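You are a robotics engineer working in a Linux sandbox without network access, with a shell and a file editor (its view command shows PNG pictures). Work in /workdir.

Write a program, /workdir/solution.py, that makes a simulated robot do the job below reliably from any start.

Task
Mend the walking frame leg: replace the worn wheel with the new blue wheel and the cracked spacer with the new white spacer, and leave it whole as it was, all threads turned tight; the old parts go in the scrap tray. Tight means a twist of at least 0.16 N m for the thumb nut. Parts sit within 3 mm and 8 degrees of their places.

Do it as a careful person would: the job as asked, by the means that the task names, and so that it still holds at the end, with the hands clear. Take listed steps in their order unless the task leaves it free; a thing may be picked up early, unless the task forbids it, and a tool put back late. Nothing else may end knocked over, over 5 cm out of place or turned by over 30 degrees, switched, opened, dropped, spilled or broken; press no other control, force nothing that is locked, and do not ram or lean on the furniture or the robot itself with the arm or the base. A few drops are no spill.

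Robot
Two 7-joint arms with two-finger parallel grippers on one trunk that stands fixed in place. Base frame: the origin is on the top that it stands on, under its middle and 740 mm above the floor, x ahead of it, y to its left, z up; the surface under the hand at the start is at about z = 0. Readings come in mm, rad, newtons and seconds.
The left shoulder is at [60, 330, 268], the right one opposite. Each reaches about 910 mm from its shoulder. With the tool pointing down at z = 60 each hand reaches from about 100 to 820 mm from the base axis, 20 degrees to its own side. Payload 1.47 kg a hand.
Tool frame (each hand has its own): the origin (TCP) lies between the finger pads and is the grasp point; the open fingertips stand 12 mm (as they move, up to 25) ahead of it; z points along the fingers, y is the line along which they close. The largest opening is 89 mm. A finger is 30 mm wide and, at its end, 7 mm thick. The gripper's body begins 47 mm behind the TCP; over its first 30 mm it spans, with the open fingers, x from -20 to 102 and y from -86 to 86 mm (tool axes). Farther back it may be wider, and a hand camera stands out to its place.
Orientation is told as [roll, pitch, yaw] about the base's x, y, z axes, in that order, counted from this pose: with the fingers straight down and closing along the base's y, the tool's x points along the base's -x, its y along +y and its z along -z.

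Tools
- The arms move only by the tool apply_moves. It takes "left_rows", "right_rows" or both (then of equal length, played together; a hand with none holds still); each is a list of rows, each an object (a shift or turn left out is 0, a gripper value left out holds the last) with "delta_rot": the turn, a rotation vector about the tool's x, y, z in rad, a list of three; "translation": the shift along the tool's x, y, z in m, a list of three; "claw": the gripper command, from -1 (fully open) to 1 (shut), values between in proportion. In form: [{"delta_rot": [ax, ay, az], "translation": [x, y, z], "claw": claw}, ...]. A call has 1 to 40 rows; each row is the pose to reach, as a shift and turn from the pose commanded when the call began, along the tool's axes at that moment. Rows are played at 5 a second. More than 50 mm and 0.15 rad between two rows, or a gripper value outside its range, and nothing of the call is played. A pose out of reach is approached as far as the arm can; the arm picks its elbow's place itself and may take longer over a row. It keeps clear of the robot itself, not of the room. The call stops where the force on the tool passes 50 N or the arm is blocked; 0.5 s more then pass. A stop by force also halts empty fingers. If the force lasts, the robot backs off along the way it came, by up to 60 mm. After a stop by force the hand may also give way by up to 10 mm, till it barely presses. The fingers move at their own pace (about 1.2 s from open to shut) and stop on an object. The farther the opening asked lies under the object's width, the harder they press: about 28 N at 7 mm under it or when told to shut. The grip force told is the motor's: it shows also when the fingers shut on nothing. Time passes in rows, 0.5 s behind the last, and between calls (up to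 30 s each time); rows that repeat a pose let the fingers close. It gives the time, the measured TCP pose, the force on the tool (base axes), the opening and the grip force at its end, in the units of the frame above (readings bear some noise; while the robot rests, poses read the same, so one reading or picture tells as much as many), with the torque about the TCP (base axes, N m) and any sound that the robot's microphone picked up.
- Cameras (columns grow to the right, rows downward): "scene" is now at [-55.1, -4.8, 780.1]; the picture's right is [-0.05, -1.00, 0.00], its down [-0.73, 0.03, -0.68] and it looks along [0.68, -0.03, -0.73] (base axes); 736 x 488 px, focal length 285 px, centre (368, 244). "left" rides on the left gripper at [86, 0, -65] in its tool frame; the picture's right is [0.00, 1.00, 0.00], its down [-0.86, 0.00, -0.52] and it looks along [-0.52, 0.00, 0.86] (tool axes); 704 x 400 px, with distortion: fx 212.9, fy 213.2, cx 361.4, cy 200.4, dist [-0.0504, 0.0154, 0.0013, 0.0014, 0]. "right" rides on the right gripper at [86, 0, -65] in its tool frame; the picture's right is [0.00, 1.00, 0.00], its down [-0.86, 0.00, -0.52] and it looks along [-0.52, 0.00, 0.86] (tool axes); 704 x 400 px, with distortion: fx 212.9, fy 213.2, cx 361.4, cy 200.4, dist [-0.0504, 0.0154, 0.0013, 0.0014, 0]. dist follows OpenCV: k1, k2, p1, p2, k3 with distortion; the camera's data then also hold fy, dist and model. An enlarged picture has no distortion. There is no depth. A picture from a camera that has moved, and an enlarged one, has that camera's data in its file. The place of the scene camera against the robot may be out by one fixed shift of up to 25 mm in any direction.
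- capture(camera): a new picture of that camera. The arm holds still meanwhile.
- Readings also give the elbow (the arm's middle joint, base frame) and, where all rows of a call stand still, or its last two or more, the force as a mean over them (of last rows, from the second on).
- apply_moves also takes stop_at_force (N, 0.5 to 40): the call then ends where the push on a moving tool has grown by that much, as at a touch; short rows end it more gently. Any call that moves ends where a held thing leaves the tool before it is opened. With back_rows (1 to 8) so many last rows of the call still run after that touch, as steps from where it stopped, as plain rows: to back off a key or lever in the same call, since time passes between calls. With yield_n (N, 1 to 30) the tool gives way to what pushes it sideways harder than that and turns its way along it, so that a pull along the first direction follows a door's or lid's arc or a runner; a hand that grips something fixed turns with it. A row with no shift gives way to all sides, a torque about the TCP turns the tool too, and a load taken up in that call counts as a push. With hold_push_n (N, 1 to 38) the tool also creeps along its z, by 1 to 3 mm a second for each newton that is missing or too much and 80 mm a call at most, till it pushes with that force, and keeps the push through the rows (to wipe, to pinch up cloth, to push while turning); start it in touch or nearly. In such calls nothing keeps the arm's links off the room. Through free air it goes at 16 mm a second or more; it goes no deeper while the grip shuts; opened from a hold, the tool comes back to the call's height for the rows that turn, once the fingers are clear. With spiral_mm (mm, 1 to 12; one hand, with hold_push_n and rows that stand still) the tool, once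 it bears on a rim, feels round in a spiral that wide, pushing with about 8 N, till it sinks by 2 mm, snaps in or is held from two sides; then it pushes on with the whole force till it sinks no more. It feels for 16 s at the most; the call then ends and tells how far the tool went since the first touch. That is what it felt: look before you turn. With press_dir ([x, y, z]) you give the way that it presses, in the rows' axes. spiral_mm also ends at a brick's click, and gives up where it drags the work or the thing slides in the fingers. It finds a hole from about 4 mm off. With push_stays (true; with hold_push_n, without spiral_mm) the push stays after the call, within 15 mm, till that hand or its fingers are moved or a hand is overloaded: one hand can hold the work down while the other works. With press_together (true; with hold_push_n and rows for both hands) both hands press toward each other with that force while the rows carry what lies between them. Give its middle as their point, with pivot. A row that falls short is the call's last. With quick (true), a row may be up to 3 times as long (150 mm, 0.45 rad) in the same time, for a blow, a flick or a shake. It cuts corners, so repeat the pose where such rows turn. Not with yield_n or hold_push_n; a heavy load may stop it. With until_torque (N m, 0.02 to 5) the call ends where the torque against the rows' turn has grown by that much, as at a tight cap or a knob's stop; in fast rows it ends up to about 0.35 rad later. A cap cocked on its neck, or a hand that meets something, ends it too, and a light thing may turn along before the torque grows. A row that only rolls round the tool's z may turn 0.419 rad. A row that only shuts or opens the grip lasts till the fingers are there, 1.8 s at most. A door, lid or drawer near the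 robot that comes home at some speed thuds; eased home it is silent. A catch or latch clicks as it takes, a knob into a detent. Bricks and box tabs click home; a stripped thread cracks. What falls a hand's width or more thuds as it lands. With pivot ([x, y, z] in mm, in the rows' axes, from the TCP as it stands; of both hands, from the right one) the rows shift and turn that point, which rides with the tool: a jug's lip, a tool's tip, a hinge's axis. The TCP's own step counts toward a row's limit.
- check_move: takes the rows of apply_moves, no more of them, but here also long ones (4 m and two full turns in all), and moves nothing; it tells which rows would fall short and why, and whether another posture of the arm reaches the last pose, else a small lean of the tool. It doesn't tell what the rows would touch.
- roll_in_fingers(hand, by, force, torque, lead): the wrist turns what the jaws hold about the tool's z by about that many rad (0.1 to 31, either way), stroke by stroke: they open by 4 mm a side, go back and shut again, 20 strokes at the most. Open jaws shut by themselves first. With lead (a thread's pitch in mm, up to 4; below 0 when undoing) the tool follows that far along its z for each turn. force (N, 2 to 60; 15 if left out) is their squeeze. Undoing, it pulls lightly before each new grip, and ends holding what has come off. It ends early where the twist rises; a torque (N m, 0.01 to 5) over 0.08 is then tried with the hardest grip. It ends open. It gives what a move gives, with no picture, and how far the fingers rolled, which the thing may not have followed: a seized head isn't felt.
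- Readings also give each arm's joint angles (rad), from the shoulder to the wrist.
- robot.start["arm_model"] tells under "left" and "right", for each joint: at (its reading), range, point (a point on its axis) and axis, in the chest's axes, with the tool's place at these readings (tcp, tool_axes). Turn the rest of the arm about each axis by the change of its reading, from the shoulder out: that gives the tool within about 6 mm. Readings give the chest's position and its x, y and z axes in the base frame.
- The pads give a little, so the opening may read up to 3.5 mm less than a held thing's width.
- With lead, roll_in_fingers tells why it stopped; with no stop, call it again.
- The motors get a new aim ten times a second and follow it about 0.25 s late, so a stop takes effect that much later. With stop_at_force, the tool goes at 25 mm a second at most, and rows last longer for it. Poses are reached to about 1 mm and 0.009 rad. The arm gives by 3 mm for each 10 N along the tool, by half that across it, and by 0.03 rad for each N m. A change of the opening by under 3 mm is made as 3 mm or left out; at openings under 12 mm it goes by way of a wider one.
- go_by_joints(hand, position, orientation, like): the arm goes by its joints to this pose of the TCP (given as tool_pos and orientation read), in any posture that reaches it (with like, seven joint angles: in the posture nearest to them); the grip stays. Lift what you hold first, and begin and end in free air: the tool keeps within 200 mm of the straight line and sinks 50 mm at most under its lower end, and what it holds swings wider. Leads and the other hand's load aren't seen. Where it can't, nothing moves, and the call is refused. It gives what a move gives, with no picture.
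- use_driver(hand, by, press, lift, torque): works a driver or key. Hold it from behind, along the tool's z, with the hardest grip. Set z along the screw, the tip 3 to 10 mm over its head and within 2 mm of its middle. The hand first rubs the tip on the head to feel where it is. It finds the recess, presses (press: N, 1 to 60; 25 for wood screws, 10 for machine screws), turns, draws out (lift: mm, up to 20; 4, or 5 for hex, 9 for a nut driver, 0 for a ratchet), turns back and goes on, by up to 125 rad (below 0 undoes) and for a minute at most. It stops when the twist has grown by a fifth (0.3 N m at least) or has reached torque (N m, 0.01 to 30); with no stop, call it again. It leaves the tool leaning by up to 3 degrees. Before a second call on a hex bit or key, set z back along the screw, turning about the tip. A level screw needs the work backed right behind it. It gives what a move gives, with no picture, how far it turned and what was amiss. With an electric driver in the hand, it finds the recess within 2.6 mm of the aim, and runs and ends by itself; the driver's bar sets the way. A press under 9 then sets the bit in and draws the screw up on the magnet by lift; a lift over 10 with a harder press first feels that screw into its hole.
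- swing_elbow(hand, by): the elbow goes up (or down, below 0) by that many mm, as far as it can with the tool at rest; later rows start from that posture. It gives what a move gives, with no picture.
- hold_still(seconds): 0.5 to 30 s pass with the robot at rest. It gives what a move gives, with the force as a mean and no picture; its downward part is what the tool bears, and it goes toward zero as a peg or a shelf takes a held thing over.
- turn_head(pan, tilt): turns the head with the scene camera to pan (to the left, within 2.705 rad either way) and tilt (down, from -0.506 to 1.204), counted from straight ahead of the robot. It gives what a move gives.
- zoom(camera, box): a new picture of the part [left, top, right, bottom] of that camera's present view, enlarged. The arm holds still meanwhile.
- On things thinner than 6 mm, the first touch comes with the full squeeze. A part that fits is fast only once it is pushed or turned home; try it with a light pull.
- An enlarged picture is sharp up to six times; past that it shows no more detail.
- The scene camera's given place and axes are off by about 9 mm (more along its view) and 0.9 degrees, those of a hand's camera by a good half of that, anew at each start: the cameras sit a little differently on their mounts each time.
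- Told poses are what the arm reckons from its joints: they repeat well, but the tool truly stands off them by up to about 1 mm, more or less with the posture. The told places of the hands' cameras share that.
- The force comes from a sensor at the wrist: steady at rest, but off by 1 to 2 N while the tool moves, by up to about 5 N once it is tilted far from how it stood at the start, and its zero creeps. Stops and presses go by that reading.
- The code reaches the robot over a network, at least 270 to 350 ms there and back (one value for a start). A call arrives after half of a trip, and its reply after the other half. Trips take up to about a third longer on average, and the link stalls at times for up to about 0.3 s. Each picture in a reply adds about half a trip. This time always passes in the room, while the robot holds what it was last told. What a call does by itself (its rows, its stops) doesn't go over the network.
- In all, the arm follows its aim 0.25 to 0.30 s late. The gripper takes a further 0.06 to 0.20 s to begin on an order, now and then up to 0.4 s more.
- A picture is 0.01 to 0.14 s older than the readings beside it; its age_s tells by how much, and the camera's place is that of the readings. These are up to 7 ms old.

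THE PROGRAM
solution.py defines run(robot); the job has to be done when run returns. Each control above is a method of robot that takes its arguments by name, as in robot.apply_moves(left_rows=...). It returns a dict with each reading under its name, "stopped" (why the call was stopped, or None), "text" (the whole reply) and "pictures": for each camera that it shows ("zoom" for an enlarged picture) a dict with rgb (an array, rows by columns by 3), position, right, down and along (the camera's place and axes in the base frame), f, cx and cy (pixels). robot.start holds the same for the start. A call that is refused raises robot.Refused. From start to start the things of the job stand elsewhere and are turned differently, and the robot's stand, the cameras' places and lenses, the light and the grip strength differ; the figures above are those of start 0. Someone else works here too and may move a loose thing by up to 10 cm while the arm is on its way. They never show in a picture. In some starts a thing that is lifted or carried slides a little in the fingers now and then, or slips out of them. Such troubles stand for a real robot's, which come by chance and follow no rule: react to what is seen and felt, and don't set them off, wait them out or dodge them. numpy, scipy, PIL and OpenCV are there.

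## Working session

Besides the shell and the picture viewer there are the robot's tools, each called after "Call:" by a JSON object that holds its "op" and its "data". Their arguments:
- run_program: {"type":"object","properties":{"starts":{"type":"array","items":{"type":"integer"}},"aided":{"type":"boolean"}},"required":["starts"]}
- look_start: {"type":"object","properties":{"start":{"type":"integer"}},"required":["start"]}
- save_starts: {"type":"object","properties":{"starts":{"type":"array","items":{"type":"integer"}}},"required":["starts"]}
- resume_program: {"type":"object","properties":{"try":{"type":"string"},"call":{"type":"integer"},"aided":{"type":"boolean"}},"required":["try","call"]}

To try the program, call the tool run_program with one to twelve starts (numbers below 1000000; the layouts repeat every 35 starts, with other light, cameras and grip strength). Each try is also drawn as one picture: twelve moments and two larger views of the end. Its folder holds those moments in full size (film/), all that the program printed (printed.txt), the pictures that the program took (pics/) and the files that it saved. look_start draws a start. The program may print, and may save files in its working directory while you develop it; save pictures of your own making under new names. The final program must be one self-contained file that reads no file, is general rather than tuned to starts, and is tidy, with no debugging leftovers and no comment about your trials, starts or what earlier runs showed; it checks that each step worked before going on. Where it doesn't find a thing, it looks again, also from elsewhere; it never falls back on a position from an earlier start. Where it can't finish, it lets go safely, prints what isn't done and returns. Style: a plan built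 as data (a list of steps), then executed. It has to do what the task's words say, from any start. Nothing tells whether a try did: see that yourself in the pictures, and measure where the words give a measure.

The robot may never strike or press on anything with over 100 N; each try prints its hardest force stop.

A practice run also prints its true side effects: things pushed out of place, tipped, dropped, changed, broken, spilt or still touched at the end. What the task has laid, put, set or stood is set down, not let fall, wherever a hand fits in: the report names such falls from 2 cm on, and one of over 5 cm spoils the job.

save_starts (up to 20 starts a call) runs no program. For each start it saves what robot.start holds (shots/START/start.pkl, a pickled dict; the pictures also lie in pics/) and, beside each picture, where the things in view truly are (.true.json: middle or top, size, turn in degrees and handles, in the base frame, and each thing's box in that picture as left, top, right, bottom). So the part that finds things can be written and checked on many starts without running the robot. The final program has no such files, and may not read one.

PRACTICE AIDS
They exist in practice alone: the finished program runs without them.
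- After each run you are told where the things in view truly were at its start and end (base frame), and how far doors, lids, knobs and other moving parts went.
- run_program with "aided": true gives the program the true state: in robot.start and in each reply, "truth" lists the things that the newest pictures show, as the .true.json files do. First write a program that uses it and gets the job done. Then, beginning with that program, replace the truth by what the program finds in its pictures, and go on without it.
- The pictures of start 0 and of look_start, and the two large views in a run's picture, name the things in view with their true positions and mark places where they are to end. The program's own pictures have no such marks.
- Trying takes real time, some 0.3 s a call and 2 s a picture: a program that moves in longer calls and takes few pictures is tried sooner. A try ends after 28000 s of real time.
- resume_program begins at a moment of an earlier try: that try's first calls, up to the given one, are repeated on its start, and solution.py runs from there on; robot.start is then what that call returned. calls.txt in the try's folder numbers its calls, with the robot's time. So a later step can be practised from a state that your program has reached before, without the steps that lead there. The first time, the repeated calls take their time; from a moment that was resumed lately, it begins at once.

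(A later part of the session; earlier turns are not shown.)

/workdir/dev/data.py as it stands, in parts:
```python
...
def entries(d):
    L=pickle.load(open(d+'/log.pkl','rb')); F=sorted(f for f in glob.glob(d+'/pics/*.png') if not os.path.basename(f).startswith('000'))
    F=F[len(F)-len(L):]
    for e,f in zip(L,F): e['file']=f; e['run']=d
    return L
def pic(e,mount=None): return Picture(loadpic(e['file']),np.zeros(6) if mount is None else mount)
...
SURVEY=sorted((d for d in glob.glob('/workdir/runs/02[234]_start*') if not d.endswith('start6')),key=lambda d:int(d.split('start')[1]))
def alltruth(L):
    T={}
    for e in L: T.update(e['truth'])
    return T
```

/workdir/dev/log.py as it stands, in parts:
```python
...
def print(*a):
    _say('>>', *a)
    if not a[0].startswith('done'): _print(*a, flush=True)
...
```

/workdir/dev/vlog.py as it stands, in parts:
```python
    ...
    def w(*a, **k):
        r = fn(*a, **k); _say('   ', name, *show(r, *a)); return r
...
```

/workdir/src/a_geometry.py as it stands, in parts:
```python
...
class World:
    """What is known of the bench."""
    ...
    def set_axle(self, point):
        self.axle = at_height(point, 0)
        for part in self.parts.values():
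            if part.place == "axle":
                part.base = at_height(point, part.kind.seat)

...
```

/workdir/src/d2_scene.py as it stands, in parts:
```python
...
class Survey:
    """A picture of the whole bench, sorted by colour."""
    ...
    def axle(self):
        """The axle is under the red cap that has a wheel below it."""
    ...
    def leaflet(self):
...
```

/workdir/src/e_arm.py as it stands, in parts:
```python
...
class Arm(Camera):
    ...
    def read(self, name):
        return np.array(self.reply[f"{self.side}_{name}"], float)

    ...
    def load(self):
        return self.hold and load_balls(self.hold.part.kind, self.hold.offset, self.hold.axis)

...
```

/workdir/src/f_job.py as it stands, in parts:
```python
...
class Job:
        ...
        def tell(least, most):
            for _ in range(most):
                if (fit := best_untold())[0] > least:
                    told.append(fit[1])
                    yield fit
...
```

```bash
cd /workdir && sed -n 290,322p src/a_geometry.py | head -5; grep -n "def pose_for" -A34 src/a_geometry.py; cat src/e_arm.py src/c_picture.py
```

```text
    return poses


def finger_balls(gap):
    """(x, y, z, radius) of balls that cover the fingers, in the tool frame."""
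285:def pose_for(point, offset, heading, tilt):
286-    """The pose(s) in which the tool-frame offset lies at the point."""
287-    poses = np.zeros(np.shape(heading) + (5,))
288-    poses[..., 3], poses[..., 4] = heading, tilt
289-    poses[..., :3] = point - tool_axes(poses) @ offset
290-    return poses
291-
292-
293-def finger_balls(gap):
294-    """(x, y, z, radius) of balls that cover the fingers, in the tool frame."""
295-    return np.array([(x, side * (gap / 2 + radius - 2), z, radius) for side in (-1, 1) for x in (-9, 0, 9)
296-                     for z, radius in ((19, 6), (5, 8), (-12, 10))])
297-
298-
299-def body_balls(gap):
300-    knuckles = [(0, side * (gap / 2 + 21), z, 20) for side in (-1, 1) for z in (-35, -60)]
301-    palm = [(0, y, -67, 20) for y in (-30, 0, 30)]
302-    shaft = [(0, 0, -115, 48), (0, 0, -160, 46), (0, 0, -205, 46), (0, 0, -WRIST_BACK, 50)]
303-    camera = [(86, 0, -68, 30), (60, 0, -105, 22)]
304-    return np.array(knuckles + palm + shaft + camera, float)
305-
306-
307-def load_balls(kind, offset, axis):
308-    """Balls that cover a held part whose underside and axis are given in the tool frame."""
309-    if kind.radius < 30:
310-        return np.array([[*(offset + axis * kind.height / 2), np.hypot(kind.radius, kind.height / 2)]])
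311-    one = unit(np.cross(axis, [0, 1, 0]))
312-    two = np.cross(axis, one)
313-    return np.array([[*(offset + 12 * axis + (kind.radius - 12) * (np.cos(a) * one + np.sin(a) * two)), 13]
314-                     for a in np.arange(16) * np.pi / 8])
315-
316-
317-class Reach:
318-    """What one arm can do with its elbow up."""
319-


# ---------------------------------------------------------------- moving one arm

FINGERS_DOWN = np.diag([-1.0, 1.0, -1.0])
WIDEST = 89.0
ROW_STEP, ROW_TURN = 24.0, 0.135
PARKING = np.array([250.0, 560.0, 400.0])


@dataclass
class Hold:
    """A part in the fingers: the middle of its underside and its axis, in the tool frame."""
    part: Part
    offset: np.ndarray
    axis: np.ndarray
    gap: float


class Arm(Camera):
    """An arm, with the camera on its hand."""

    def __init__(self, robot, side):
        super().__init__(robot, side)
        self.side, self.reach = side, REACH[side]
        self.reply = robot.start
        self.hold = None
        self.calibrated = False
        parking = PARKING * [1, self.reach.sign, 1]
        self.parking = np.array([*parking, self.reach.outward(parking), 0])
        self.first_frame = self.position, self.axes

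    def read(self, name):
        return np.array(self.reply[f"{self.side}_{name}"], float)

    @property
    def position(self):
        return self.read("tool_pos")

    @property
    def axes(self):
        return Rotation.from_euler("xyz", self.read("orientation")).as_matrix() @ FINGERS_DOWN

    @property
    def gap(self):
        return float(self.read("finger_gap"))

    @property
    def pose(self):
        """The measured pose; the last joint tells which way round the hand is turned."""
        x, y, z = self.axes.T
        heading = np.arctan2(y[1], y[0]) + np.pi / 2
        about = self.reach.outward(self.position) + self.reach.sign * self.read("joint angles")[6]
        heading += 2 * np.pi * np.round((about - heading) / (2 * np.pi))
        return np.array([*self.position, heading, np.arctan2(-x[2], -z[2])])

    @property
    def elbow_astray(self):
        """Whether the elbow has drifted from where the planned ways expect it."""
        _, shoulder_lean, arm_roll = self.read("joint angles")[:3]
        off = np.linalg.norm(self.read("elbow") - self.reach.posture(self.pose[None])[3][0])
        return off > 100 or (abs(arm_roll) > 0.8 and shoulder_lean < 0.4)

    @property
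    def load(self):
        return self.hold and load_balls(self.hold.part.kind, self.hold.offset, self.hold.axis)

    @property
    def held_base(self):
        return self.position + self.axes @ self.hold.offset

    @property
    def held_middle(self):
        return self.held_base + self.axes @ self.hold.axis * self.hold.part.kind.height / 2

    @property
    def held_lowest(self):
        return self.held_middle[2] - self.hold.part.kind.under_middle((self.axes @ self.hold.axis)[2])

    @property
    def lost_hold(self):
        return self.hold is not None and abs(self.gap - self.hold.gap) > 4

    def heard(self, sound):
        return any(sound in line for line in self.reply["text"].splitlines() if line.startswith("heard"))

    def do(self, control, **arguments):
        """Calls a control and tells why it was stopped, if it was."""
        self.reply = getattr(self.robot, control)(**arguments)
        return self.reply["stopped"]

    def play(self, rows, **options):
        return self.do("apply_moves", **{f"{self.side}_rows": rows}, **options)

    def shift_row(self, shift):
        return {"translation": (shift @ self.axes / 1000).tolist()}

    def follow(self, way, step=ROW_STEP, opening=None, **options):
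        """Goes through the way points, resting for a row at each corner."""
        way = [self.pose, *way]
        legs = [between(pair, step, ROW_TURN) for pair in zip(way, way[1:])]
        poses = np.concatenate([np.vstack([leg, leg[-1:]]) for leg in legs])[:-1]
        while len(poses):
            count = min(40, np.sum(np.cumprod(abs(poses[:, 3] - poses[0, 3]) < 2.5)))
            rows = [{**self.shift_row(pose[:3] - self.position),
                     "delta_rot": Rotation.from_matrix(self.axes.T @ tool_axes(pose)).as_rotvec().tolist(),
                     **({} if opening is None else {"claw": 1 - 2 * opening / WIDEST})} for pose in poses[:count]]
            if stopped := self.play(rows, **options):
                return stopped
            poses = poses[count:]
        return None

    def settle(self, pose):
        """Goes to a pose close by and takes out what is left of the error."""
        for _ in range(2):
            error = abs(self.pose - pose)
            if (error[:3].max() < 0.7 and error[3:].max() < 0.008) or self.follow([pose], step=12):
                return

    def feel_down(self, by, force, step=2.0):
        """Sinks straight down; tells whether something was touched."""
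        return bool(self.follow([raised(self.pose, -by)], step=step, stop_at_force=force))

    def rise(self, to, step=8.0):
        pose = self.pose
        if to > pose[2] + 1:
            self.follow([raised(pose, to - pose[2])], step=step)

    def open_to(self, gap):
        self.play([{"claw": float(np.clip(1 - 2 * gap / WIDEST, -1, 1))}])

    def press_down(self, force, **options):
        return self.play([{}] * 3, hold_push_n=force, press_dir=(-UP @ self.axes).tolist(), **options)

    def strain(self, way, most, done):
        """Pulls (way 1) or pushes (way -1) ever harder, giving way sideways, up to most N; tells if done()."""
        zero, start, aim = self.read("ft_force"), self.position, np.zeros(3)
        force, finished = np.zeros(3), False
        while not finished and -way * force[2] < most and abs(aim[2]) < 45:
            shift = np.array([*(0.25 * force[:2]), 2.5 * way])
            stopped = self.play([self.shift_row(shift / 2), self.shift_row(shift)])
            aim = self.position - start if stopped else aim + shift
            force = self.read("ft_force") - zero
            finished = done()
            if stopped:
                break
        self.play([{}] * 2)
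        if np.linalg.norm(self.read("ft_force") - zero) > 3:
            back = self.position - start - aim
            self.play([self.shift_row(back * share) for share in (0.33, 0.67, 1.0)])
        return finished

    def unfold(self, pose):
        """Goes by the joints to a pose in free air, into the posture with the elbow up."""
        outward = self.reach.outward(pose)
        like = [-self.reach.sign * outward, 0.3, 0, 1.5, 0, 1.2, self.reach.sign * (pose[3] - outward)]
        orientation = Rotation.from_matrix(tool_axes(pose) @ FINGERS_DOWN).as_euler("xyz")
        if self.do("go_by_joints", hand=self.side, position=pose[:3].tolist(),
                   orientation=orientation.tolist(), like=[float(q) for q in like]):
            raise Trouble(f"the {self.side} arm was stopped on its way")

    def high_over(self, point):
        """An easy pose, above all things, in the direction of the point."""
        outward = self.reach.outward(point)
        return np.array([*at_height(self.reach.shoulder + 490 * level(outward), 370), outward, 0])

    @property
    def view(self):
        return self.view_from(self.position, self.axes)

    def view_from(self, position, axes):
        first, (first_position, first_axes) = self.view_data, self.first_frame
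        turn = axes @ first_axes.T
        return Picture({**first, "position": position + turn @ (first["position"] - first_position),
                        **{name: turn @ first[name] for name in ("right", "down", "along")}}, self.mount)

    def viewpoints(self, point, looks, solids):
        """For each (turn, height), a pose within reach from which the camera sees the point well."""
        outward, poses = self.reach.outward(point), []
        for turn, height in looks:
            tried = np.array([[*(point + UP * height - level(outward) * back), outward + turn, tilt]
                              for back in range(0, 176, 35) for tilt in (0, -0.4)])
            roomy = np.min(self.reach.margins(tried, solids, WIDEST), axis=0) > 5
            poses += [pose for pose in tried[roomy] if self.view_from(pose[:3], tool_axes(pose)).faces(point, 50)][:1]
        return poses


# ---------------------------------------------------------------- pictures

class Picture:
    """A picture with its camera; mount holds the camera's shift and turn from its told place."""

    def __init__(self, data, mount=np.zeros(6)):
        self.data, self.rgb = data, data["rgb"]
        told = np.array([data["right"], data["down"], data["along"]], float).T
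        self.eye = data["position"] + told @ mount[:3]
        self.axes = told @ Rotation.from_rotvec(mount[3:]).as_matrix()
        self.focal = np.array([data["f"], data.get("fy", data["f"])], float)
        self.centre = np.array([data["cx"], data["cy"]], float)
        self.dist = data.get("dist", np.zeros(5))
        self.size = np.array(self.rgb.shape[1::-1])

    def project(self, points):
        d = (points - self.eye) @ self.axes
        x, y = np.moveaxis(np.clip(d[..., :2] / np.maximum(d[..., 2:], 1e-3), -2.5, 2.5), -1, 0)
        k1, k2, p1, p2, _ = self.dist
        r2 = x * x + y * y
        grow = 1 + k1 * r2 + k2 * r2 * r2
        bent = [x * grow + 2 * p1 * x * y + p2 * (r2 + 2 * x * x), y * grow + p1 * (r2 + 2 * y * y) + 2 * p2 * x * y]
        return np.stack(bent, axis=-1) * self.focal + self.centre

    def shows(self, points, margin=0):
        pixels = self.project(points)
        return ((pixels >= margin) & (pixels < self.size - margin)).all(axis=-1)

    def faces(self, point, margin=0):
        """Whether it shows the point from well above."""
        return self.shows(point, margin) and unit(self.eye - point)[2] > 0.45

    def on_level(self, pixels, z):
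        """The points at height z that an undistorted picture shows at these pixels."""
        flat = (pixels - self.centre) / self.focal
        rays = np.concatenate([flat, np.ones_like(flat[..., :1])], axis=-1) @ self.axes.T
        return self.eye + rays * ((z - self.eye[2]) / np.minimum(rays[..., 2], -1e-3))[..., None]

    def scale_at(self, point):
        """Pixels per mm."""
        return self.focal[0] / max((point - self.eye) @ self.axes[:, 2], 1.0)

    def box_round(self, point, reach):
        """The box of this picture's shape that shows all within reach of the point."""
        half = np.clip(reach * self.scale_at(point) / self.size[1], 1 / 12, 0.49) * self.size
        middle = np.clip(self.project(point), half, self.size - half)
        return [int(v) for v in np.concatenate([middle - half, middle + half])]


def sample(image, pixels):
    return cv2.remap(image, pixels.astype(np.float32), None, cv2.INTER_LINEAR)


def tones(rgb):
    """Warmth, greenness and brightness of colours, as logs of ratios."""
    red, green, blue = np.moveaxis(np.log(rgb.astype(np.float32) + 8), -1, 0)
    return np.stack([red - blue, green - (red + blue) / 2, (red + green + blue) / 3], axis=-1)


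def filled(picture, outlines):
    """The mask of what lies within the convex hulls of these sets of pixels."""
    mask = np.zeros(picture.rgb.shape[:2], np.uint8)
    for pixels in outlines:
        cv2.fillConvexPoly(mask, cv2.convexHull(np.int32(pixels * 16)), 1, shift=4)
    return mask > 0


class Camera:
    """Takes enlarged pictures; its view tells what it would show as it stands."""

    def __init__(self, robot, name):
        self.robot, self.name, self.mount = robot, name, np.zeros(6)
        self.view_data = robot.start["pictures"][name]

    @property
    def view(self):
        return Picture(self.view_data, self.mount)

    def picture(self, point, reach):
        """An enlarged picture of all within reach of the point."""
        reply = self.robot.zoom(camera=self.name, box=self.view.box_round(point, reach))
        return Picture(reply["pictures"]["zoom"], self.mount)
```

```bash
cd /workdir && cat src/d1_vision.py src/d2_scene.py; cat dev/log.py dev/vlog.py dev/drop.py; cat dev/data.py
```

```text
# ---------------------------------------------------------------- finding round parts by their edges

# Limits of warmth, greenness and brightness (see tones).
COLOURS = {
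    "red": ((0.5, 2.5), (-1.0, -0.2), (0, 9)),
    "yellow": ((0.5, 2.0), (0.1, 0.6), (0, 9)),
    "blue": ((-2.0, -0.25), (-0.25, 0.1), (0, 9)),
    "black": ((-0.25, 0.5), (-0.15, 0.18), (0, 4.6)),
    "grey": ((-0.2, 0.55), (-0.15, 0.2), (0, 9)),
    "steel": ((-0.25, 0.55), (-0.15, 0.2), (3.6, 9)),
    "white": ((-0.2, 0.55), (-0.15, 0.2), (4.1, 9)),
}
COMPASS = level(np.arange(8) * np.pi / 4)[:, :2].T
SIDE_WEIGHTS = np.array([3, 3, 3, 2, 2, 1, 1, 1]) / 16      # the worst sides of an outline count most


def coloured(kind, tone):
    low, high = np.transpose(COLOURS[kind.colour])
    return ((tone > low) & (tone < high)).all(axis=-1)


def edge_image(picture, blur):
    """The structure tensor of the log colours: how much they step, and which way."""
    shade = cv2.GaussianBlur(np.log(picture.rgb.astype(np.float32) + 20), (0, 0), blur)
    down, across = np.gradient(shade * 2.5 * blur, axis=(0, 1))
    return np.stack([dot(across, across), dot(across, down), dot(down, down)], axis=-1).astype(np.float32)


def frames_toward(eye, bases, axes):
    """For each pose of a part: its frame with x toward the eye, and the eye's distance and height in it."""
    height = dot(eye - bases, axes)[:, None]
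    aside = eye - bases - height * axes
    toward = unit(aside + 1e-6)
    return np.stack([toward, np.cross(axes, toward), axes], axis=1), dot(aside, toward)[:, None], height


def edges_of(kind, out, height):
    """Points on the part's edges, their directions and whether the eye sees them, in the frame above."""
    corners = np.array([(kind.bore[0], 0), *kind.outline, (kind.bore[1], kind.height)], float)
    faces = unit(np.diff(corners, axis=0))
    points, ways, seen = [], [], []

    def add(r, z, angle, way, visible):
        angle = np.broadcast_to(angle, visible.shape)
        points.append(level(angle) * r + UP * z)
        ways.append(level(angle + np.pi / 2) if way is None else level(angle) * way[0] + UP * way[1])
        seen.append(visible)

    def facing(face, r, z, angle):
        return face[1] * (out * np.cos(angle) - r) - face[0] * (height - z) > 0

    for i, (r, z) in enumerate(corners):
        angle = np.linspace(0, 2 * np.pi, 16 if r > 7 else 8, endpoint=False) + 0.2
        if r > 0:
            beside = faces[max(i - 1, 0):i + 1]
            meet = np.any if beside[0, 0] * beside[-1, 1] >= beside[0, 1] * beside[-1, 0] else np.all
            add(r, z, angle, None, meet([facing(face, r, z, angle) for face in beside], axis=0))
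    for corner, step, face in zip(corners, np.diff(corners, axis=0), faces):
        count = int(round(step[1] / 5))
        for r, z in (corner + step * (i + 0.5) / count for i in range(count)):
            cosine = (r + face[0] / face[1] * (height - z)) / np.maximum(out, 1e-6)
            add(r, z, np.arccos(np.clip(cosine, -1, 1)) * [-1, 1], face, np.tile(abs(cosine) < 1, 2))
    return [np.concatenate(rows, axis=1) for rows in (points, ways, seen)]


def edge_scores(picture, edges, kind, bases, axes, unhidden=None):
    """From 0 to 1 for each pose: how well the picture's edges run along the part's, on all its sides."""
    frames, out, height = frames_toward(picture.eye, bases, axes)
    points, ways, seen = edges_of(kind, out, height)
    points, ways = bases[:, None] + points @ frames, ways @ frames
    pixels = picture.project(points)
    u, v = np.moveaxis(picture.project(points + 0.2 * ways) - pixels, -1, 0)
    length = np.hypot(u, v) + 1e-9
    u, v = u / length, v / length
    uu, uv, vv = np.moveaxis(sample(edges, pixels), -1, 0)
    along = np.maximum(uu * u * u + 2 * uv * u * v + vv * v * v, 0)
    across, along = np.sqrt(np.maximum(uu + vv - along, 0)), np.sqrt(along)
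    if unhidden:
        seen = seen & unhidden(points)
    x, y = np.moveaxis(pixels - picture.project(bases + axes * kind.height / 2)[:, None], -1, 0)
    outward = np.stack([v, -u], axis=-1) * np.sign(x * v - y * u)[..., None]
    sides = np.maximum(outward @ COMPASS - 0.7, 0) * (seen * length)[..., None]
    scores = np.einsum("nk,nks->ns", (across - along) / (across + along + 0.08), sides) / (sides.sum(axis=1) + 1e-6)
    return np.sort(scores, axis=1) @ SIDE_WEIGHTS


def climb(picture, kind, pose_of, starts, steps, unhidden=None):
    """(score, values) of the best fit near the starts; pose_of turns rows of values into bases and axes."""
    values, steps = np.array(starts, float), np.array(steps, float)
    around = np.array(list(itertools.product(*[(0, -1, 1) if step else (0,) for step in steps])))
    scale = picture.scale_at(pose_of(values)[0][0])
    while True:
        edges = edge_image(picture, max(0.45 * steps[0] * scale, 0.3 * scale, 0.8))
        for _ in range(3):
            tried = values[:, None] + around * steps
            scores = edge_scores(picture, edges, kind, *pose_of(tried.reshape(-1, len(steps))), unhidden)
            scores = scores.reshape(len(values), -1)
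            values = tried[np.arange(len(values)), scores.argmax(axis=1)]
        if steps[0] < 0.12:
            return scores.max(axis=1), values
        steps /= 2


def looks_like(picture, kind, base, axis):
    """Whether the body there (of a wheel, the hub) has the part's colour."""
    one = unit(np.cross(axis, [0.6, 0.8, 0.01]))
    ring = level(np.arange(12) * np.pi / 6) @ [one, np.cross(axis, one), axis] * 0.8 * kind.width / 2
    ends = [base + ring + axis * z for z in (kind.grip_from, kind.height - 1)]
    inside = filled(picture, [picture.project(np.vstack(ends))])
    return inside.any() and coloured(kind, np.median(tones(picture.rgb[inside]), axis=0))


def resting_at(kind, z, upness):
    """The pose_of of a part on a level at height z; its values are its middle's x and y, and its bearing."""
    def pose_of(values):
        axes = level(values[:, 2]) * np.sqrt(1 - upness ** 2) + UP * upness
        return np.insert(values[:, :2], 2, z + kind.under_middle(upness), axis=1) - axes * kind.height / 2, axes
    return pose_of


def likely_places(picture, edges, kind, point, reach, step):
    """The places within reach of the point at which the picture has edges and the part's colour."""
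    span = np.arange(-reach, reach + 1, step)
    places = point + np.stack(np.meshgrid(span, span, 0), axis=-1)[:, :, 0]
    pixels = picture.project(places + UP * (kind.grip_from + kind.height) / 2)
    window = (int(kind.width * picture.scale_at(point)) + 1,) * 2
    colour = cv2.blur(coloured(kind, tones(picture.rgb)).astype(np.float32), window)
    busy = cv2.blur((edges[..., 0] + edges[..., 2] > 0.1 ** 2).astype(np.float32), window)
    return places[(sample(colour, pixels) > 0.3) & (sample(busy, pixels) > 0.08)]


def candidates(picture, kind, point, reach, rests, free=None):
    """(score, base, axis) of the fits of a part that rests within reach of the point, at its height, best first."""
    scale = picture.scale_at(point)
    step = max(1.7 / scale, 1.5, kind.radius / 20)
    edges = edge_image(picture, 0.5 * step * scale)
    places, fits = likely_places(picture, edges, kind, point, reach, step), []
    if free and len(places):
        places = places[free(places)]
    for upness in rests if len(places) else ():
        pose_of, leans = resting_at(kind, point[2], upness), abs(upness) < 1
        bearings = np.arange(0, np.pi * (1 if kind.bore[1] else 2), np.pi / 8) if leans else np.zeros(1)
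        scores = np.array([edge_scores(picture, edges, kind, *pose_of(np.insert(places[:, :2], 2, bearing, axis=1)))
                           for bearing in bearings])
        bearings, scores, starts = bearings[scores.argmax(axis=0)], scores.max(axis=0), []
        while len(starts) < 3 + reach / 20 and scores.max() > 0:
            best = scores.argmax()
            starts.append([*places[best, :2], bearings[best]])
            scores[np.linalg.norm(places - places[best], axis=1) < 3 * step] = 0
        if starts:
            scores, values = climb(picture, kind, pose_of, starts, [step / 2, step / 2, 0.2 * leans])
            fits += [fit for fit in zip(scores, *pose_of(values)) if looks_like(picture, kind, *fit[1:])]
    return sorted(fits, key=lambda fit: -fit[0])


def find_part(picture, world, part, point, reach):
    """The fits of the part near the point, however it rests, at places where it could be seen."""
    def free(places):
        return ~world.hides(part, places + UP * part.kind.height, picture.eye)
    return candidates(picture, part.kind, point, reach, part.kind.rests, free)


def slid(picture, kind, base, axis, ways, starts, steps, unhidden=None):
    """(score, base) of the best fit of a part that can only shift along these ways."""
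    def pose_of(values):
        return base + values @ ways, np.tile(axis, (len(values), 1))
    scores, values = climb(picture, kind, pose_of, starts, steps, unhidden)
    base = base + values[scores.argmax()] @ ways
    return scores.max() * looks_like(picture, kind, base, axis), base


def sized_up(picture, kind, base, axis):
    """A fit in which the part's distance is free too; its size in the picture tells that."""
    ray = unit(base + axis * kind.height / 2 - picture.eye)
    side = unit(np.cross(ray, UP))
    return slid(picture, kind, base, axis, np.array([side, np.cross(ray, side), ray]), [[0, 0, 0]], [1, 1, 5])


def find_on_axle(picture, kind, axle):
    """(score, base) of the part's best fit at any height from its seat to the axle's tip."""
    ways = np.array([UP, unit(np.cross(axle - picture.eye, UP))])
    return slid(picture, kind, axle, UP, ways, [(z, 0) for z in np.arange(kind.seat, AXLE_TOP + 1, 3)], [1, 0.7])


def find_held(picture, arm):
    """(score, offset) of the held part, which may have sunk a little between the pads."""
    hold, position, axes = arm.hold, arm.position, arm.axes

    def unhidden(points):
        _, y, z = np.moveaxis((points - position) @ axes, -1, 0)
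        return (abs(y) < hold.gap / 2 - 1) | (abs(y) > hold.gap / 2 + 15) & (z > TIP_DEPTH)
    ways = np.array([downward(0.4), [0, 1, 0]]) @ axes.T
    score, base = slid(picture, hold.part.kind, arm.held_base, axes @ hold.axis, ways,
                       [(sunk, 0) for sunk in range(-4, 11, 2)], [0.7, 0.4], unhidden)
    return score, (base - position) @ axes * [1, 0, 1]


def solve_mount(sightings, part):
    """(camera's error, part's base, misfit) that best explain these (picture, base seen in it)."""
    middle = part.axis * part.kind.height / 2

    def errors(values):
        rows = [values[:6] / [4, 4, 4, 0.008, 0.008, 0.008]]
        for picture, base in sightings:
            camera = Picture(picture.data, values[:6])
            expected = (at_height(values[6:], part.base[2]) + middle - camera.eye) @ camera.axes
            seen = (base + middle - picture.eye) @ picture.axes
            distance = np.linalg.norm(seen)
            rows += [(unit(expected) * distance - seen) / 0.3, [(np.linalg.norm(expected) / distance - 1) / 0.015]]
        return np.concatenate(rows)
    start = [0, 0, 0, 0, 0, 0, *sightings[0][1][:2]]
    fit = least_squares(errors, start, loss="soft_l1", x_scale=[1, 1, 1, 0.002, 0.002, 0.002, 1, 1])
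    return fit.x[:6], at_height(fit.x[6:], part.base[2]), fit.cost


# ---------------------------------------------------------------- finding the big things by their colours

BENCH_FROM = 165.0          # nearer than this is the robot's own stand
WORK_AREA = np.array([[x, y, 0] for x in range(450, 800, 20) for y in range(-450, 450, 20)], float)


def blobs(mask, least):
    """The pixels of each connected patch that has at least so many, the largest first."""
    _, labels, stats, _ = cv2.connectedComponentsWithStats(mask.astype(np.uint8))
    sizes = stats[:, cv2.CC_STAT_AREA]
    return [np.argwhere(labels == i)[:, ::-1] for i in np.argsort(-sizes) if i > 0 and sizes[i] >= least]


def box_corners(along, across, height):
    return np.array(list(itertools.product(along, across, (0, height))), float)


def fit_outline(picture, worth, bodies, starts, steps):
    """(x, y, angle) at which the convex bodies cover the pixels of most worth, and their mean worth."""
    def covered(place):
        axes = Rotation.from_euler("z", place[2]).as_matrix()
        return worth[filled(picture, [picture.project(body @ axes.T + at_height(place, 0)) for body in bodies])]

    def gain(place):
        return covered(place).sum()
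    best, steps = max(np.array(starts, float), key=gain), np.diag(steps)
    for halvings in np.repeat(range(6), 5):
        best = max([best, *(best + steps / 2 ** halvings), *(best - steps / 2 ** halvings)], key=gain)
    return best, gain(best) / max(len(covered(best)), 1)


def find_tray(picture):
    """(middle, angle) of the green tray, or None.  Things may hide parts of it, but bare bench can't."""
    warm, green, bright = np.moveaxis(tones(cv2.GaussianBlur(picture.rgb, (0, 0), 0.8)), -1, 0)
    green, bare = green > 0.27, (warm < 0.1) & (green < 0.15) & (bright > 4.2)
    for patch in blobs(green, 300)[:1]:
        middle = picture.on_level(patch.mean(axis=0), TRAY_WALL / 2)
        starts = [(*middle[:2], angle) for angle in np.arange(0, np.pi, 0.2)]
        body = box_corners(*np.outer(TRAY_HALF, (-1, 1)), TRAY_WALL)
        place, worth = fit_outline(picture, 1.0 * green - bare - 0.05, [body], starts, [16, 16, 0.1])
        if worth > 0.2:
            return at_height(place, 0), place[2]
    return None


class Survey:
    """A picture of the whole bench, sorted by colour."""

    def __init__(self, picture):
        self.picture = picture
        tone = tones(cv2.GaussianBlur(picture.rgb, (0, 0), 0.8))
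        tone -= np.median(sample(tone, picture.project(WORK_AREA)[None])[0], axis=0)
        warm, green, bright = np.moveaxis(tone, -1, 0)
        self.bare = (abs(warm) < 0.17) & (abs(green) < 0.07) & (abs(bright + 0.1) < 0.7)
        pixels = np.moveaxis(np.indices(picture.size), 0, -1).transpose(1, 0, 2)
        bench = filled(picture, blobs(self.bare, 1)[:1]) & (picture.on_level(pixels, 0)[..., 0] > BENCH_FROM)
        self.red = bench & (warm > 0.7) & (green < -0.25)
        self.wood = bench & (warm > 0.9) & (green > -0.25)
        self.cream = bench & (warm > 0.17) & (warm < 0.8) & (abs(green) < 0.12) & (bright > -0.7)

    def axle(self):
        """The axle is under the red cap that has a wheel below it."""
        wheel, cap = KINDS["worn wheel"], KINDS["end cap"]
        spots = [self.picture.on_level(blob.mean(axis=0), cap.seat + cap.height / 2) for blob in blobs(self.red, 12)]
        if spots:
            scores, _ = climb(self.picture, wheel, resting_at(wheel, wheel.seat, 1), spots, [3, 3, 0])
            if scores.max() > 0.2:
                return at_height(spots[scores.argmax()], 0)
        raise Trouble("the leg is not in sight")

    def leg_angle(self, axle):
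        bodies = [box_corners((start, end), (-half, half), height) for start, end, half, height in LEG_BLOCKS[:2]]
        starts = [(*axle[:2], angle) for angle in np.arange(-np.pi, np.pi, 0.1)]
        return fit_outline(self.picture, self.wood - 0.3 * self.bare, bodies, starts, [0, 0, 0.05])[0][2]

    def leaflet(self):
        foot, top, heel = ([(u, v, z) for v in (-LEAFLET_HALF, LEAFLET_HALF)] for u, z in LEAFLET_SIDE)
        starts = list(itertools.product(range(200, 600, 40), range(-400, 401, 50), (-0.3, 0, 0.3)))
        place, worth = fit_outline(self.picture, 1.0 * self.cream - self.bare, np.array([foot + top, foot + heel]),
                                   starts, [20, 20, 0.15])
        if worth < 0.6:
            raise Trouble("the leaflet does not stand on its foot")
        return at_height(place, 0), Rotation.from_euler("z", place[2]).as_matrix()

    def bare_spots(self, axle):
        """Points round the axle, and how far the bench is bare all round each."""
        step = 5
        points = axle + np.stack(np.meshgrid(range(-400, 401, step), range(-600, 601, step), 0), axis=-1)[:, :, 0]
        bare = sample(cv2.medianBlur(self.bare.astype(np.uint8), 5), self.picture.project(points))
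        room = step * cv2.distanceTransform(np.pad(bare, 1), cv2.DIST_L2, 5)[1:-1, 1:-1]
        return points[::5, ::5].reshape(-1, 3), room[::5, ::5].ravel()

    def tell(self, world):
        world.leg_angle, world.leaflet = self.leg_angle(world.axle), self.leaflet()
        world.tray, world.bare_spots = find_tray(self.picture), self.bare_spots(world.axle)
        if world.tray is None:
            raise Trouble("the scrap tray is not in sight")


# ======== dev hooks: logging
import pickle, time as _time
np.set_printoptions(precision=2, suppress=True, linewidth=200)
LOG = []
STATE = {}
_print = print
def _say(*a):
    with open('log.txt', 'a') as f: _print('   ', *a, file=f)
def print(*a):
    _say('>>', *a)
    if not a[0].startswith('done'): _print(*a, flush=True)
_do = Arm.do
_KNOWN = ('time', 'left_', 'right_', 'chest', 'head pan', 'left joints allow', 'right joints allow', 'truth')
def _logged_do(self, control, **arguments):
    import sys
    stopped = _do(self, control, **arguments)
    STATE['n'] = STATE.get('n', 0) + 1
    f = sys._getframe(1); names = []
    while f and len(names) < 3:
        if f.f_code.co_name not in ('play', 'follow'): names.append(f.f_code.co_name)
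        f = f.f_back
    extra = [l[:110] for l in self.reply['text'].split('\n') if not l.startswith(_KNOWN)]
    q = self.read('joint angles')
    _say(f"#{STATE['n']} t{self.reply['time']:.0f} {self.side[0]} {'<'.join(names[:2])}", self.pose, 'F', self.read('ft_force'), 'Mz', self.read('moment')[2], 'gap', self.gap, 'q237', q[[1, 2, 6]], 'el', int(np.linalg.norm(self.read('elbow') - self.reach.posture(self.pose[None])[3][0])), *extra)
    return stopped
Arm.do = _logged_do
class _Robot:
    def __init__(s, robot):
        s.r = robot; s.Refused = robot.Refused; s.start = dict(robot.start)
        if 'left' not in (s.start.get('pictures') or {}) or 'scene' not in s.start['pictures']:
            s.start['pictures'] = {c: robot.capture(camera=c)['pictures'][c] for c in ('left', 'right', 'scene')}
    def __getattr__(s, name):
        fn = getattr(s.r, name)
        if name == 'turn_head': STATE['n'] = STATE.get('n', 0) + 1
        if name not in ('zoom', 'capture'): return fn
        def call(**kw):
            import sys
            r = fn(**kw); STATE['n'] = STATE.get('n', 0) + 1
            data = next(iter(r['pictures'].values()))
            data['truth'] = {t['name']: t for t in r.get('truth', [])}
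            f = sys._getframe(1); names = []
            while f and len(names) < 4: names.append(f.f_code.co_name); f = f.f_back
            job = STATE['job']; arm = job.arms.get(kw['camera'])
            e = dict(n=STATE['n'], cam=kw['camera'], why=names, truth=data['truth'], parts={k: (p.place, p.base, p.axis) for k, p in job.world.parts.items()})
            fl = sys._getframe(2).f_locals
            if 'part' in fl: e['part'] = fl['part'].name
            elif 'hold' in fl: e['part'] = fl['hold'].part.name
            if arm: e.update(position=arm.position, axes=arm.axes, gap=arm.gap, mount=arm.mount, hold=arm.hold and (arm.hold.part.name, arm.hold.offset, arm.hold.axis))
            data['n'] = STATE['n']
            e['world'] = pickle.dumps({k: v for k, v in vars(job.world).items() if k not in ('parts', 'bare_spots')}); e['head'] = job.head.mount
            LOG.append(e); pickle.dump(LOG, open('log.pkl', 'wb'))
            return r
        return call
_init = Job.__init__
def _logged_init(self, robot):
    STATE['job'] = self; _init(self, robot)
Job.__init__ = _logged_init
_run = run
def run(robot):
    t0 = _time.time()
    try: _run(_Robot(robot))
    except SystemExit: pass
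    print('real s', round(_time.time() - t0))


# ======== dev hooks: vision logging
def _tr(picture, name):
    t = picture.data.get('truth', {}).get(name)
    return t and ('true', t['centre'], 'tilt', t['tilt'])
def _wrap(name, show):
    fn = globals()[name]
    def w(*a, **k):
        r = fn(*a, **k); _say('   ', name, *show(r, *a)); return r
    globals()[name] = w
_mv = lambda r: r and f'{r.side} {r.take} -> {r.put} {r.place} cost {r.cost:.0f}'
_nm = lambda kind: next(n for n, k in KINDS.items() if k is kind)
_wrap('find_part', lambda r, p, w, part, pt, reach: ('#%s' % p.data.get('n'), part.name, pt.round(), reach, [(round(float(s), 2), (b + a * part.kind.height / 2).round(1).tolist(), round(float(a[2]))) for s, b, a in sorted(r, key=lambda f: -f[0])[:2]], _tr(p, part.name)))
_wrap('find_on_axle', lambda r, p, kind, axle: ('#%s' % p.data.get('n'), _nm(kind), round(r[0], 2), r[1], _tr(p, _nm(kind))))
_wrap('find_held', lambda r, p, arm: ('#%s' % p.data.get('n'), arm.hold.part.name, round(r[0], 2), r[1], 'was', arm.hold.offset, _tr(p, arm.hold.part.name)))
_wrap('solve_mount', lambda r, s, part: (part.name, len(s), r[0][:3], np.degrees(r[0][3:]), r[1], round(r[2], 1), _tr(s[0][0], part.name)))
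_wrap('find_tray', lambda r, p: (r and (r[0], np.degrees(r[1])), p.data.get('truth', {}).get('scrap tray')))
_wrap('choose_transfer', lambda r, w, part, *a: (part.name, _mv(r)))
_wrap('choose_rescue', lambda r, w, part, *a: (part.name, part.middle, part.axis, _mv(r)))


# ======== dev hook: drop parts on purpose and photograph them
def _truth(job, arm, name):
    for near in (arm.position, job.world.axle):
        for turn in (2.1, -2.1):
            try: job.travel(arm, arm.high_over(near) + [0, 0, -30, turn, 0], WIDEST)
            except Trouble: continue
            r = job.robot.capture(camera=arm.side)
            t = {t['name']: t for t in r.get('truth', [])}.get(name)
            if t: return t
def _drop(job, name):
    rng = np.random.default_rng(int(abs(job.world.axle[0] * 977 + len(name) * 13)))
    part = job.world.parts[name]
    job.find(name)
    move = choose_transfer(job.world, part, 'bench', job.side_costs())
    arm = job.call_out(move.side, part.base)
    job.take(arm, part, move.take)
    for _ in range(500):
        p = job.world.axle + [rng.uniform(-80, 120), rng.uniform(-230, 200), rng.uniform(60, 150)]
        pose = np.array([*p, arm.reach.outward(p) + rng.uniform(-1, 1), rng.choice([-1.1, -0.9, -0.7, 0.7])])
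        if np.min(arm.reach.margins(pose[None], job.world.solids(), 50, arm.load)) > 8: break
    job.travel(arm, pose)
    arm.hold = None; arm.open_to(60); part.lose(arm.position); arm.play([{}] * 8); job.rise_clear(arm)
    t = _truth(job, arm, name); _say('DROPPED', name, pose, t)
    if not t: return
    c = np.array(t['centre'], float)
    part.base = at_height(c, max(c[2] - 8, 0))
    for turn in (2.1, -2.1):
        job.travel(arm, arm.high_over(job.world.axle) + [0, 0, -30, turn, 0], WIDEST)
        if arm.view.faces(c): arm.picture(c + [*rng.uniform(-100, 100, 2), 0], 1.3 * 135 + 8)
    for pose in arm.viewpoints(c, ((0, 66), (1.3, 66), (-1.3, 66), (2.4, 100)), job.world.solids()):
        job.travel(arm, pose, 50)
        arm.picture(c, part.kind.radius + 35)
PLAN[3:] = [('drop ' + n, _drop, (n,)) for n in ('white spacer', 'end cap', 'thumb nut', 'steel collar')]
TRIES = 2
import glob,json,pickle,os,numpy as np
from PIL import Image, ImageDraw
exec(''.join(open(f).read() for f in sorted(glob.glob('/workdir/src/*.py'))))
np.set_printoptions(precision=2,suppress=True,linewidth=170)
def loadpic(f):
    p=json.load(open(f.replace('.png','.json'))); p={k:(np.array(v) if isinstance(v,list) else v) for k,v in p.items()}
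    p['rgb']=np.array(Image.open(f).convert('RGB')); return p
def entries(d):
    L=pickle.load(open(d+'/log.pkl','rb')); F=sorted(f for f in glob.glob(d+'/pics/*.png') if not os.path.basename(f).startswith('000'))
    F=F[len(F)-len(L):]
    for e,f in zip(L,F): e['file']=f; e['run']=d
    return L
def pic(e,mount=None): return Picture(loadpic(e['file']),np.zeros(6) if mount is None else mount)
def sheet(ims,cols,w=300,out='/workdir/m.png'):
    h=int(w*ims[0][0].shape[0]/ims[0][0].shape[1]); T=[]
    for im,t in ims:
        c=Image.fromarray(im).resize((w,h),Image.LANCZOS); ImageDraw.Draw(c).text((2,2),t,fill=(255,255,0)); T.append(np.array(c))
    while len(T)%cols: T.append(np.zeros_like(T[0]))
    Image.fromarray(np.vstack([np.hstack(T[i:i+cols]) for i in range(0,len(T),cols)])).save(out)
RUNS=sorted(glob.glob('/workdir/runs/02[01]_start*'))
def overlay(p,kind,base,axis=UP,reach=None,size=480):
    fr,out,h=frames_toward(p.eye,base[None],axis[None]); pts,ways,seen=edges_of(kind,out,h)
    px=p.project(base+pts[0]@fr[0])[seen[0]]; c=p.project(base+axis*kind.height/2); r=int((reach or kind.radius*1.6)*p.scale_at(base))
    im=Image.fromarray(p.rgb).transform((size,size),Image.EXTENT,(c[0]-r+.5,c[1]-r+.5,c[0]+r+.5,c[1]+r+.5),Image.BICUBIC); D=ImageDraw.Draw(im)
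    for q in (px-c+r)*size/2/r: D.ellipse([q[0]-1.5,q[1]-1.5,q[0]+1.5,q[1]+1.5],fill=(0,255,0))
    return np.array(im)
SURVEY=sorted((d for d in glob.glob('/workdir/runs/02[234]_start*') if not d.endswith('start6')),key=lambda d:int(d.split('start')[1]))
def alltruth(L):
    T={}
    for e in L: T.update(e['truth'])
    return T
```

```bash
cd /workdir && ls dev *.py && cat dev/cases.py | head -40 && cat dev/leaf.json | head -c 600
```

```text
build.py
mont.py
solution.py
t.py
t2.py
tab.py

dev:
aid.py
an.py
c1.pkl
cases.py
collect.py
data.py
drop.py
e1.py
e2.py
e3.py
e4.py
e5.py
e6.py
e7.py
e8.py
ed.py
eval1.pkl
eval1.py
kin.py
leaf.json
lib.py
log.py
mounts.pkl
mounts2.pkl
plan_test.py
show1.py
show2.py
vlog.py
x1.py
exec(open('/workdir/dev/data.py').read())
def world_of(e):
    w=World(); vars(w).update(pickle.loads(e['world']))
    for k,(pl,b,a) in e['parts'].items(): p=w.parts[k]; p.place,p.base,p.axis=pl,b,a
    return w
def drop_cases():
    out=[]
    for d in sorted(glob.glob('/workdir/runs/026_start*')):
        for e in entries(d):
            if e['why'][1]=='_drop':
                lost=[n for n,(pl,b,a) in e['parts'].items() if pl=='bench']
                name=[n for n in ('white spacer','end cap','thumb nut','steel collar') if e['parts'][n][0]=='bench'][-1]
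                t=e['truth'].get(name)
                if t and t['centre'][2]>0: out.append((e,name,t))
    return out
[[[540, 90, 691, -76], [[310.0, 33.0, 133.0], 99.0, 0, 3]], [[540, -10, 687, -218], [[290.0, 2.0, 133.0], 91.0, 0, 4]], [[540, 90, 674, -257], [[281.0, 0.0, 133.0], 91.0, 0, 23]], [[540, -60, 621, -432], [[288.0, -157.0, 133.0], 90.0, 0, 33]], [[590, -10, 675, -337], [[355.0, -66.0, 133.0], 96.0, 0, 8]], [[590, -60, 723, -351], [[384.0, -55.0, 133.0], 98.0, 0, 7]], [[640, -110, 771, -432], [[414.0, -114.0, 133.0], 93.0, 0, 5]], [[540, -60, 657, -413], [[316.0, -7.0, 133.0], 92.0, 0, 17]], [[640, -110, 746, -452], [[403.0, -186.0, 133.0], 86.0, 0, 0]], [[590, -60, 718, -397], [[329.0, -20.0, 13
```

```bash
cd /workdir && cat > dev/surv.py <<'E'
exec(open('/workdir/dev/data.py').read())
import time
LEAF=json.load(open('/workdir/dev/leaf.json'))
W={}
for d in SURVEY+['/workdir/runs/026_start13']:
    L=entries(d); T=alltruth(L)
    sc=[e for e in L if e['cam']=='scene']
    e=sc[0] if 'zoom' in sc[0]['file'] else sc[1]
    p=pic(e); s=Survey(p); w=World()
    try:
        w.set_axle(s.axle()); s.tell(w)
        cap=T.get('end cap',{}).get('centre')
        lf=[l for l in LEAF if cap and abs(l[0][0]-cap[0])<6 and abs(l[0][1]-cap[1])<6 and 'scrap tray' in T and abs(l[0][2]-T['scrap tray']['centre'][0])<8 and abs(l[0][3]-T['scrap tray']['centre'][1])<8]
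        print(d[-11:],w.axle[:2].round(),cap and cap[:2],'leaf',w.leaflet[0][:2].round(),round(np.degrees(np.arctan2(w.leaflet[1][1,0],w.leaflet[1][0,0]))),lf and lf[0][1][:2])
    except Trouble as t: print(d[-11:],t)
E
python3 dev/surv.py; cat dev/plan_test.py | head -50
```

```text
import json,os,time,sys
exec(open('src/a_geometry.py').read()+open('src/b_choice.py').read())
np.set_printoptions(precision=2,suppress=True,linewidth=150)
def truth(s):
    T={}
    for c in ['scene','left','right']:
        for t in json.load(open(f'shots/{s}/pics/000_{c}.true.json'))['things']: T[t['name']]=t
    return T
def world_of(T):
    w=World(); w.set_axle(T['worn wheel']['centre']); w.leg_angle=-np.pi/2
    for n in ('blue wheel','white spacer'):
        if n in T: w.parts[n].base=at_height(T[n]['centre'],0)
    t=T['scrap tray']; w.tray=(at_height(t.get('top',t.get('centre')),0),np.radians(t['yaw']))
    if 'leaflet' in T:
        l=T['leaflet']; w.leaflet=(at_height(l['centre'],0),Rotation.from_euler('z',np.radians(l['yaw']-90)).as_matrix())
    w.bare_spots=np.array([[x,y,0] for x in w.axle[0]+np.arange(-200,211,30) for y in w.axle[1]+np.arange(-450,400,30)],float)
    return w
STEPS=[('end cap','bench'),('thumb nut','bench'),('steel collar','bench'),('worn wheel','tray'),('cracked spacer','tray'),('white spacer','axle'),('blue wheel','axle'),('steel collar','axle'),('thumb nut','axle'),('end cap','axle')]
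if __name__=='__main__':
  for s in [int(a) for a in sys.argv[1:]] or [x for x in range(35) if x not in (6,9,15,28,30)]+[63]:
    w=world_of(truth(s)); t0=time.time(); out=[]
    d={k:np.linalg.norm(w.axle[:2]-r.shoulder[:2]) for k,r in REACH.items()}; worker=min(d,key=d.get)
    sc={k:0 if k==worker else 40 for k in d}
    try:
        for n,pl in STEPS:
            p=w.parts[n]; o=n[:1]+n.split()[1][0]+':'
            for k in range(3):
                if p.place==pl: break
                t=choose_transfer(w,p,pl,sc); sc={k:0 if k==t.side else 40 for k in d}; tilt=t.take[4]
                a=raised(t.take,lift_from(p.place,p.base)); b=raised(t.put,lift_from(t.place,t.spot)); p.place='hand'
                way=REACH[t.side].route(a,b,w.solids(),p.kind.width,load_balls(p.kind,grip_offset(p.kind,tilt),-np.array([np.sin(tilt),0,np.cos(tilt)])))
                o+=f"{t.side[0].upper()}{np.degrees(tilt):.0f}/{t.cost:.0f}"+('>' if t.place!=pl else '')
                p.place=t.place; p.base=t.spot
            out.append(o)
    except Trouble as e: out.append('TROUBLE '+n+' '+str(e))
    print(s,' '.join(out),'%.0fs'%(time.time()-t0),flush=True)Traceback (most recent call last):
  File "/workdir/dev/surv.py", line 13, in <module>
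    lf=[l for l in LEAF if cap and abs(l[0][0]-cap[0])<6 and abs(l[0][1]-cap[1])<6 and 'scrap tray' in T and abs(l[0][2]-T['scrap tray']['centre'][0])<8 and abs(l[0][3]-T['scrap tray']['centre'][1])<8]
                                                                                                                         ~~~~~~~~~~~~~~~^^^^^^^^^^
KeyError: 'centre'
```

```bash
cd /workdir && cat > dev/surv.py <<'E'
exec(open('/workdir/dev/data.py').read())
import time
LEAF=json.load(open('/workdir/dev/leaf.json'))
W={}
for d in SURVEY+['/workdir/runs/026_start13']:
    L=entries(d); T=alltruth(L)
    sc=[e for e in L if e['cam']=='scene']
    e=sc[0] if 'zoom' in sc[0]['file'] else sc[1]
    p=pic(e); s=Survey(p); w=World()
    try:
        w.set_axle(s.axle()); s.tell(w)
        cap=T.get('end cap',{}).get('centre'); tr=T.get('scrap tray',{}); tr=tr.get('top',tr.get('centre'))
        lf=[l for l in LEAF if cap and tr and abs(l[0][0]-cap[0])<6 and abs(l[0][1]-cap[1])<6 and abs(l[0][2]-tr[0])<8 and abs(l[0][3]-tr[1])<8]
        print(d[-7:],w.axle[:2].round(),cap and cap[:2],'leaf',w.leaflet[0][:2].round(),round(np.degrees(np.arctan2(w.leaflet[1][1,0],w.leaflet[1][0,0]))),lf and lf[0][1][:2])
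        W[int(d.split('start')[1])]=(vars(w),T)
    except Trouble as t: print(d[-11:],t)
pickle.dump({k:({a:b for a,b in v.items() if a!='parts'},T) for k,(v,T) in W.items()},open('/workdir/dev/worlds.pkl','wb'))
E
python3 dev/surv.py
```

```text
_start0 [ 666. -106.] [640.0, -110.0] leaf [ 430. -188.] -3 [[403.0, -186.0, 133.0], 86.0]
_start1 [655. -97.] [640.0, -110.0] leaf [402. -41.] 1 [[382.0, -53.0, 133.0], 91.0]
_start2 [569. -33.] [540.0, -10.0] leaf [350.  -3.] 0 [[323.0, 16.0, 133.0], 91.0]
_start3 [531. 105.] [540.0, 90.0] leaf [312.  51.] 9 [[310.0, 33.0, 133.0], 99.0]
_start4 [539.  -8.] [540.0, -10.0] leaf [289.   8.] 0 [[290.0, 2.0, 133.0], 91.0]
_start5 [ 660. -116.] [640.0, -110.0] leaf [ 432. -119.] 3 [[414.0, -114.0, 133.0], 93.0]
_start7 [585. -62.] [590.0, -60.0] leaf [389. -56.] 7 [[384.0, -55.0, 133.0], 98.0]
_start8 [584.  -5.] [590.0, -10.0] leaf [361. -60.] 6 [[355.0, -66.0, 133.0], 96.0]
/022_start9 the leaflet does not stand on its foot
start10 [604.   2.] [590.0, -10.0] leaf [339.   3.] 0 [[326.0, 8.0, 133.0], 91.0]
start11 [578. -10.] [540.0, -10.0] leaf [311. -52.] 0 [[279.0, -49.0, 133.0], 89.0]
start12 [562.  98.] [540.0, 90.0] leaf [314.  39.] 5 [[281.0, 0.0, 133.0], 91.0]
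start13 [684. 206.] [640.0, 190.0] leaf [447. 148.] -4 [[412.0, 141.0, 133.0], 85.0]
start14 [551. -73.] [540.0, -60.0] leaf [ 289. -151.] -1 [[281.0, -139.0, 133.0], 90.0]
start16 [630. -85.] [590.0, -60.0] leaf [ 416. -108.] 5 [[381.0, -89.0, 133.0], 96.0]
start17 [558. -68.] [540.0, -60.0] leaf [330.  -9.] 2 [[316.0, -7.0, 133.0], 92.0]
start18 [549. -27.] [540.0, -10.0] leaf [286.   2.] 0 [[273.0, 14.0, 133.0], 90.0]
start19 [629. -19.] [590.0, -10.0] leaf [359.  -7.] 2 [[326.0, 8.0, 133.0], 91.0]
start20 [640. -30.] [590.0, -10.0] leaf [361. -24.] -1 [[321.0, -10.0, 133.0], 90.0]
start21 [ 661. -118.] [640.0, -110.0] leaf [ 418. -139.] 3 [[402.0, -137.0, 133.0], 95.0]
start22 [590.  35.] [590.0, 40.0] leaf [389. -21.] 6 [[384.0, -14.0, 133.0], 96.0]
start23 [541.  90.] [540.0, 90.0] leaf [277.  -2.] 2 [[281.0, 0.0, 133.0], 91.0]
start24 [623.  55.] [590.0, 40.0] leaf [399.  35.] -11 [[377.0, 34.0, 133.0], 78.0]
start25 [608.  51.] [590.0, 40.0] leaf [331.  47.] 0 [[321.0, 40.0, 133.0], 90.0]
start26 [599. -41.] [590.0, -60.0] leaf [334.  -1.] 1 [[329.0, -20.0, 133.0], 90.0]
start27 [570. 126.] [590.0, 140.0] leaf [380.  21.] -4 [[387.0, 32.0, 133.0], 86.0]
start29 [538. 102.] [540.0, 90.0] leaf [361.  27.] -13 [[358.0, 20.0, 133.0], 76.0]
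start30 [553. 108.] [540.0, 90.0] leaf [313.  20.] 4 [[301.0, 1.0, 133.0], 94.0]
start31 [ 581. -117.] [540.0, -110.0] leaf [337. -16.] -3 [[312.0, -17.0, 133.0], 88.0]
start32 [553.  47.] [540.0, 40.0] leaf [333.  11.] 5 [[325.0, -1.0, 133.0], 96.0]
start33 [522. -49.] [540.0, -60.0] leaf [ 263. -151.] 1 [[288.0, -157.0, 133.0], 90.0]
start34 [626. 105.] [590.0, 90.0] leaf [395.  40.] -9 [[371.0, 35.0, 133.0], 80.0]
start63 [599. -71.] [590.0, -60.0] leaf [379. -81.] 11 [[365.0, -72.0, 133.0], 101.0]
start13 [684. 207.] [698.0, -62.0] leaf [447. 148.] -4 []
```

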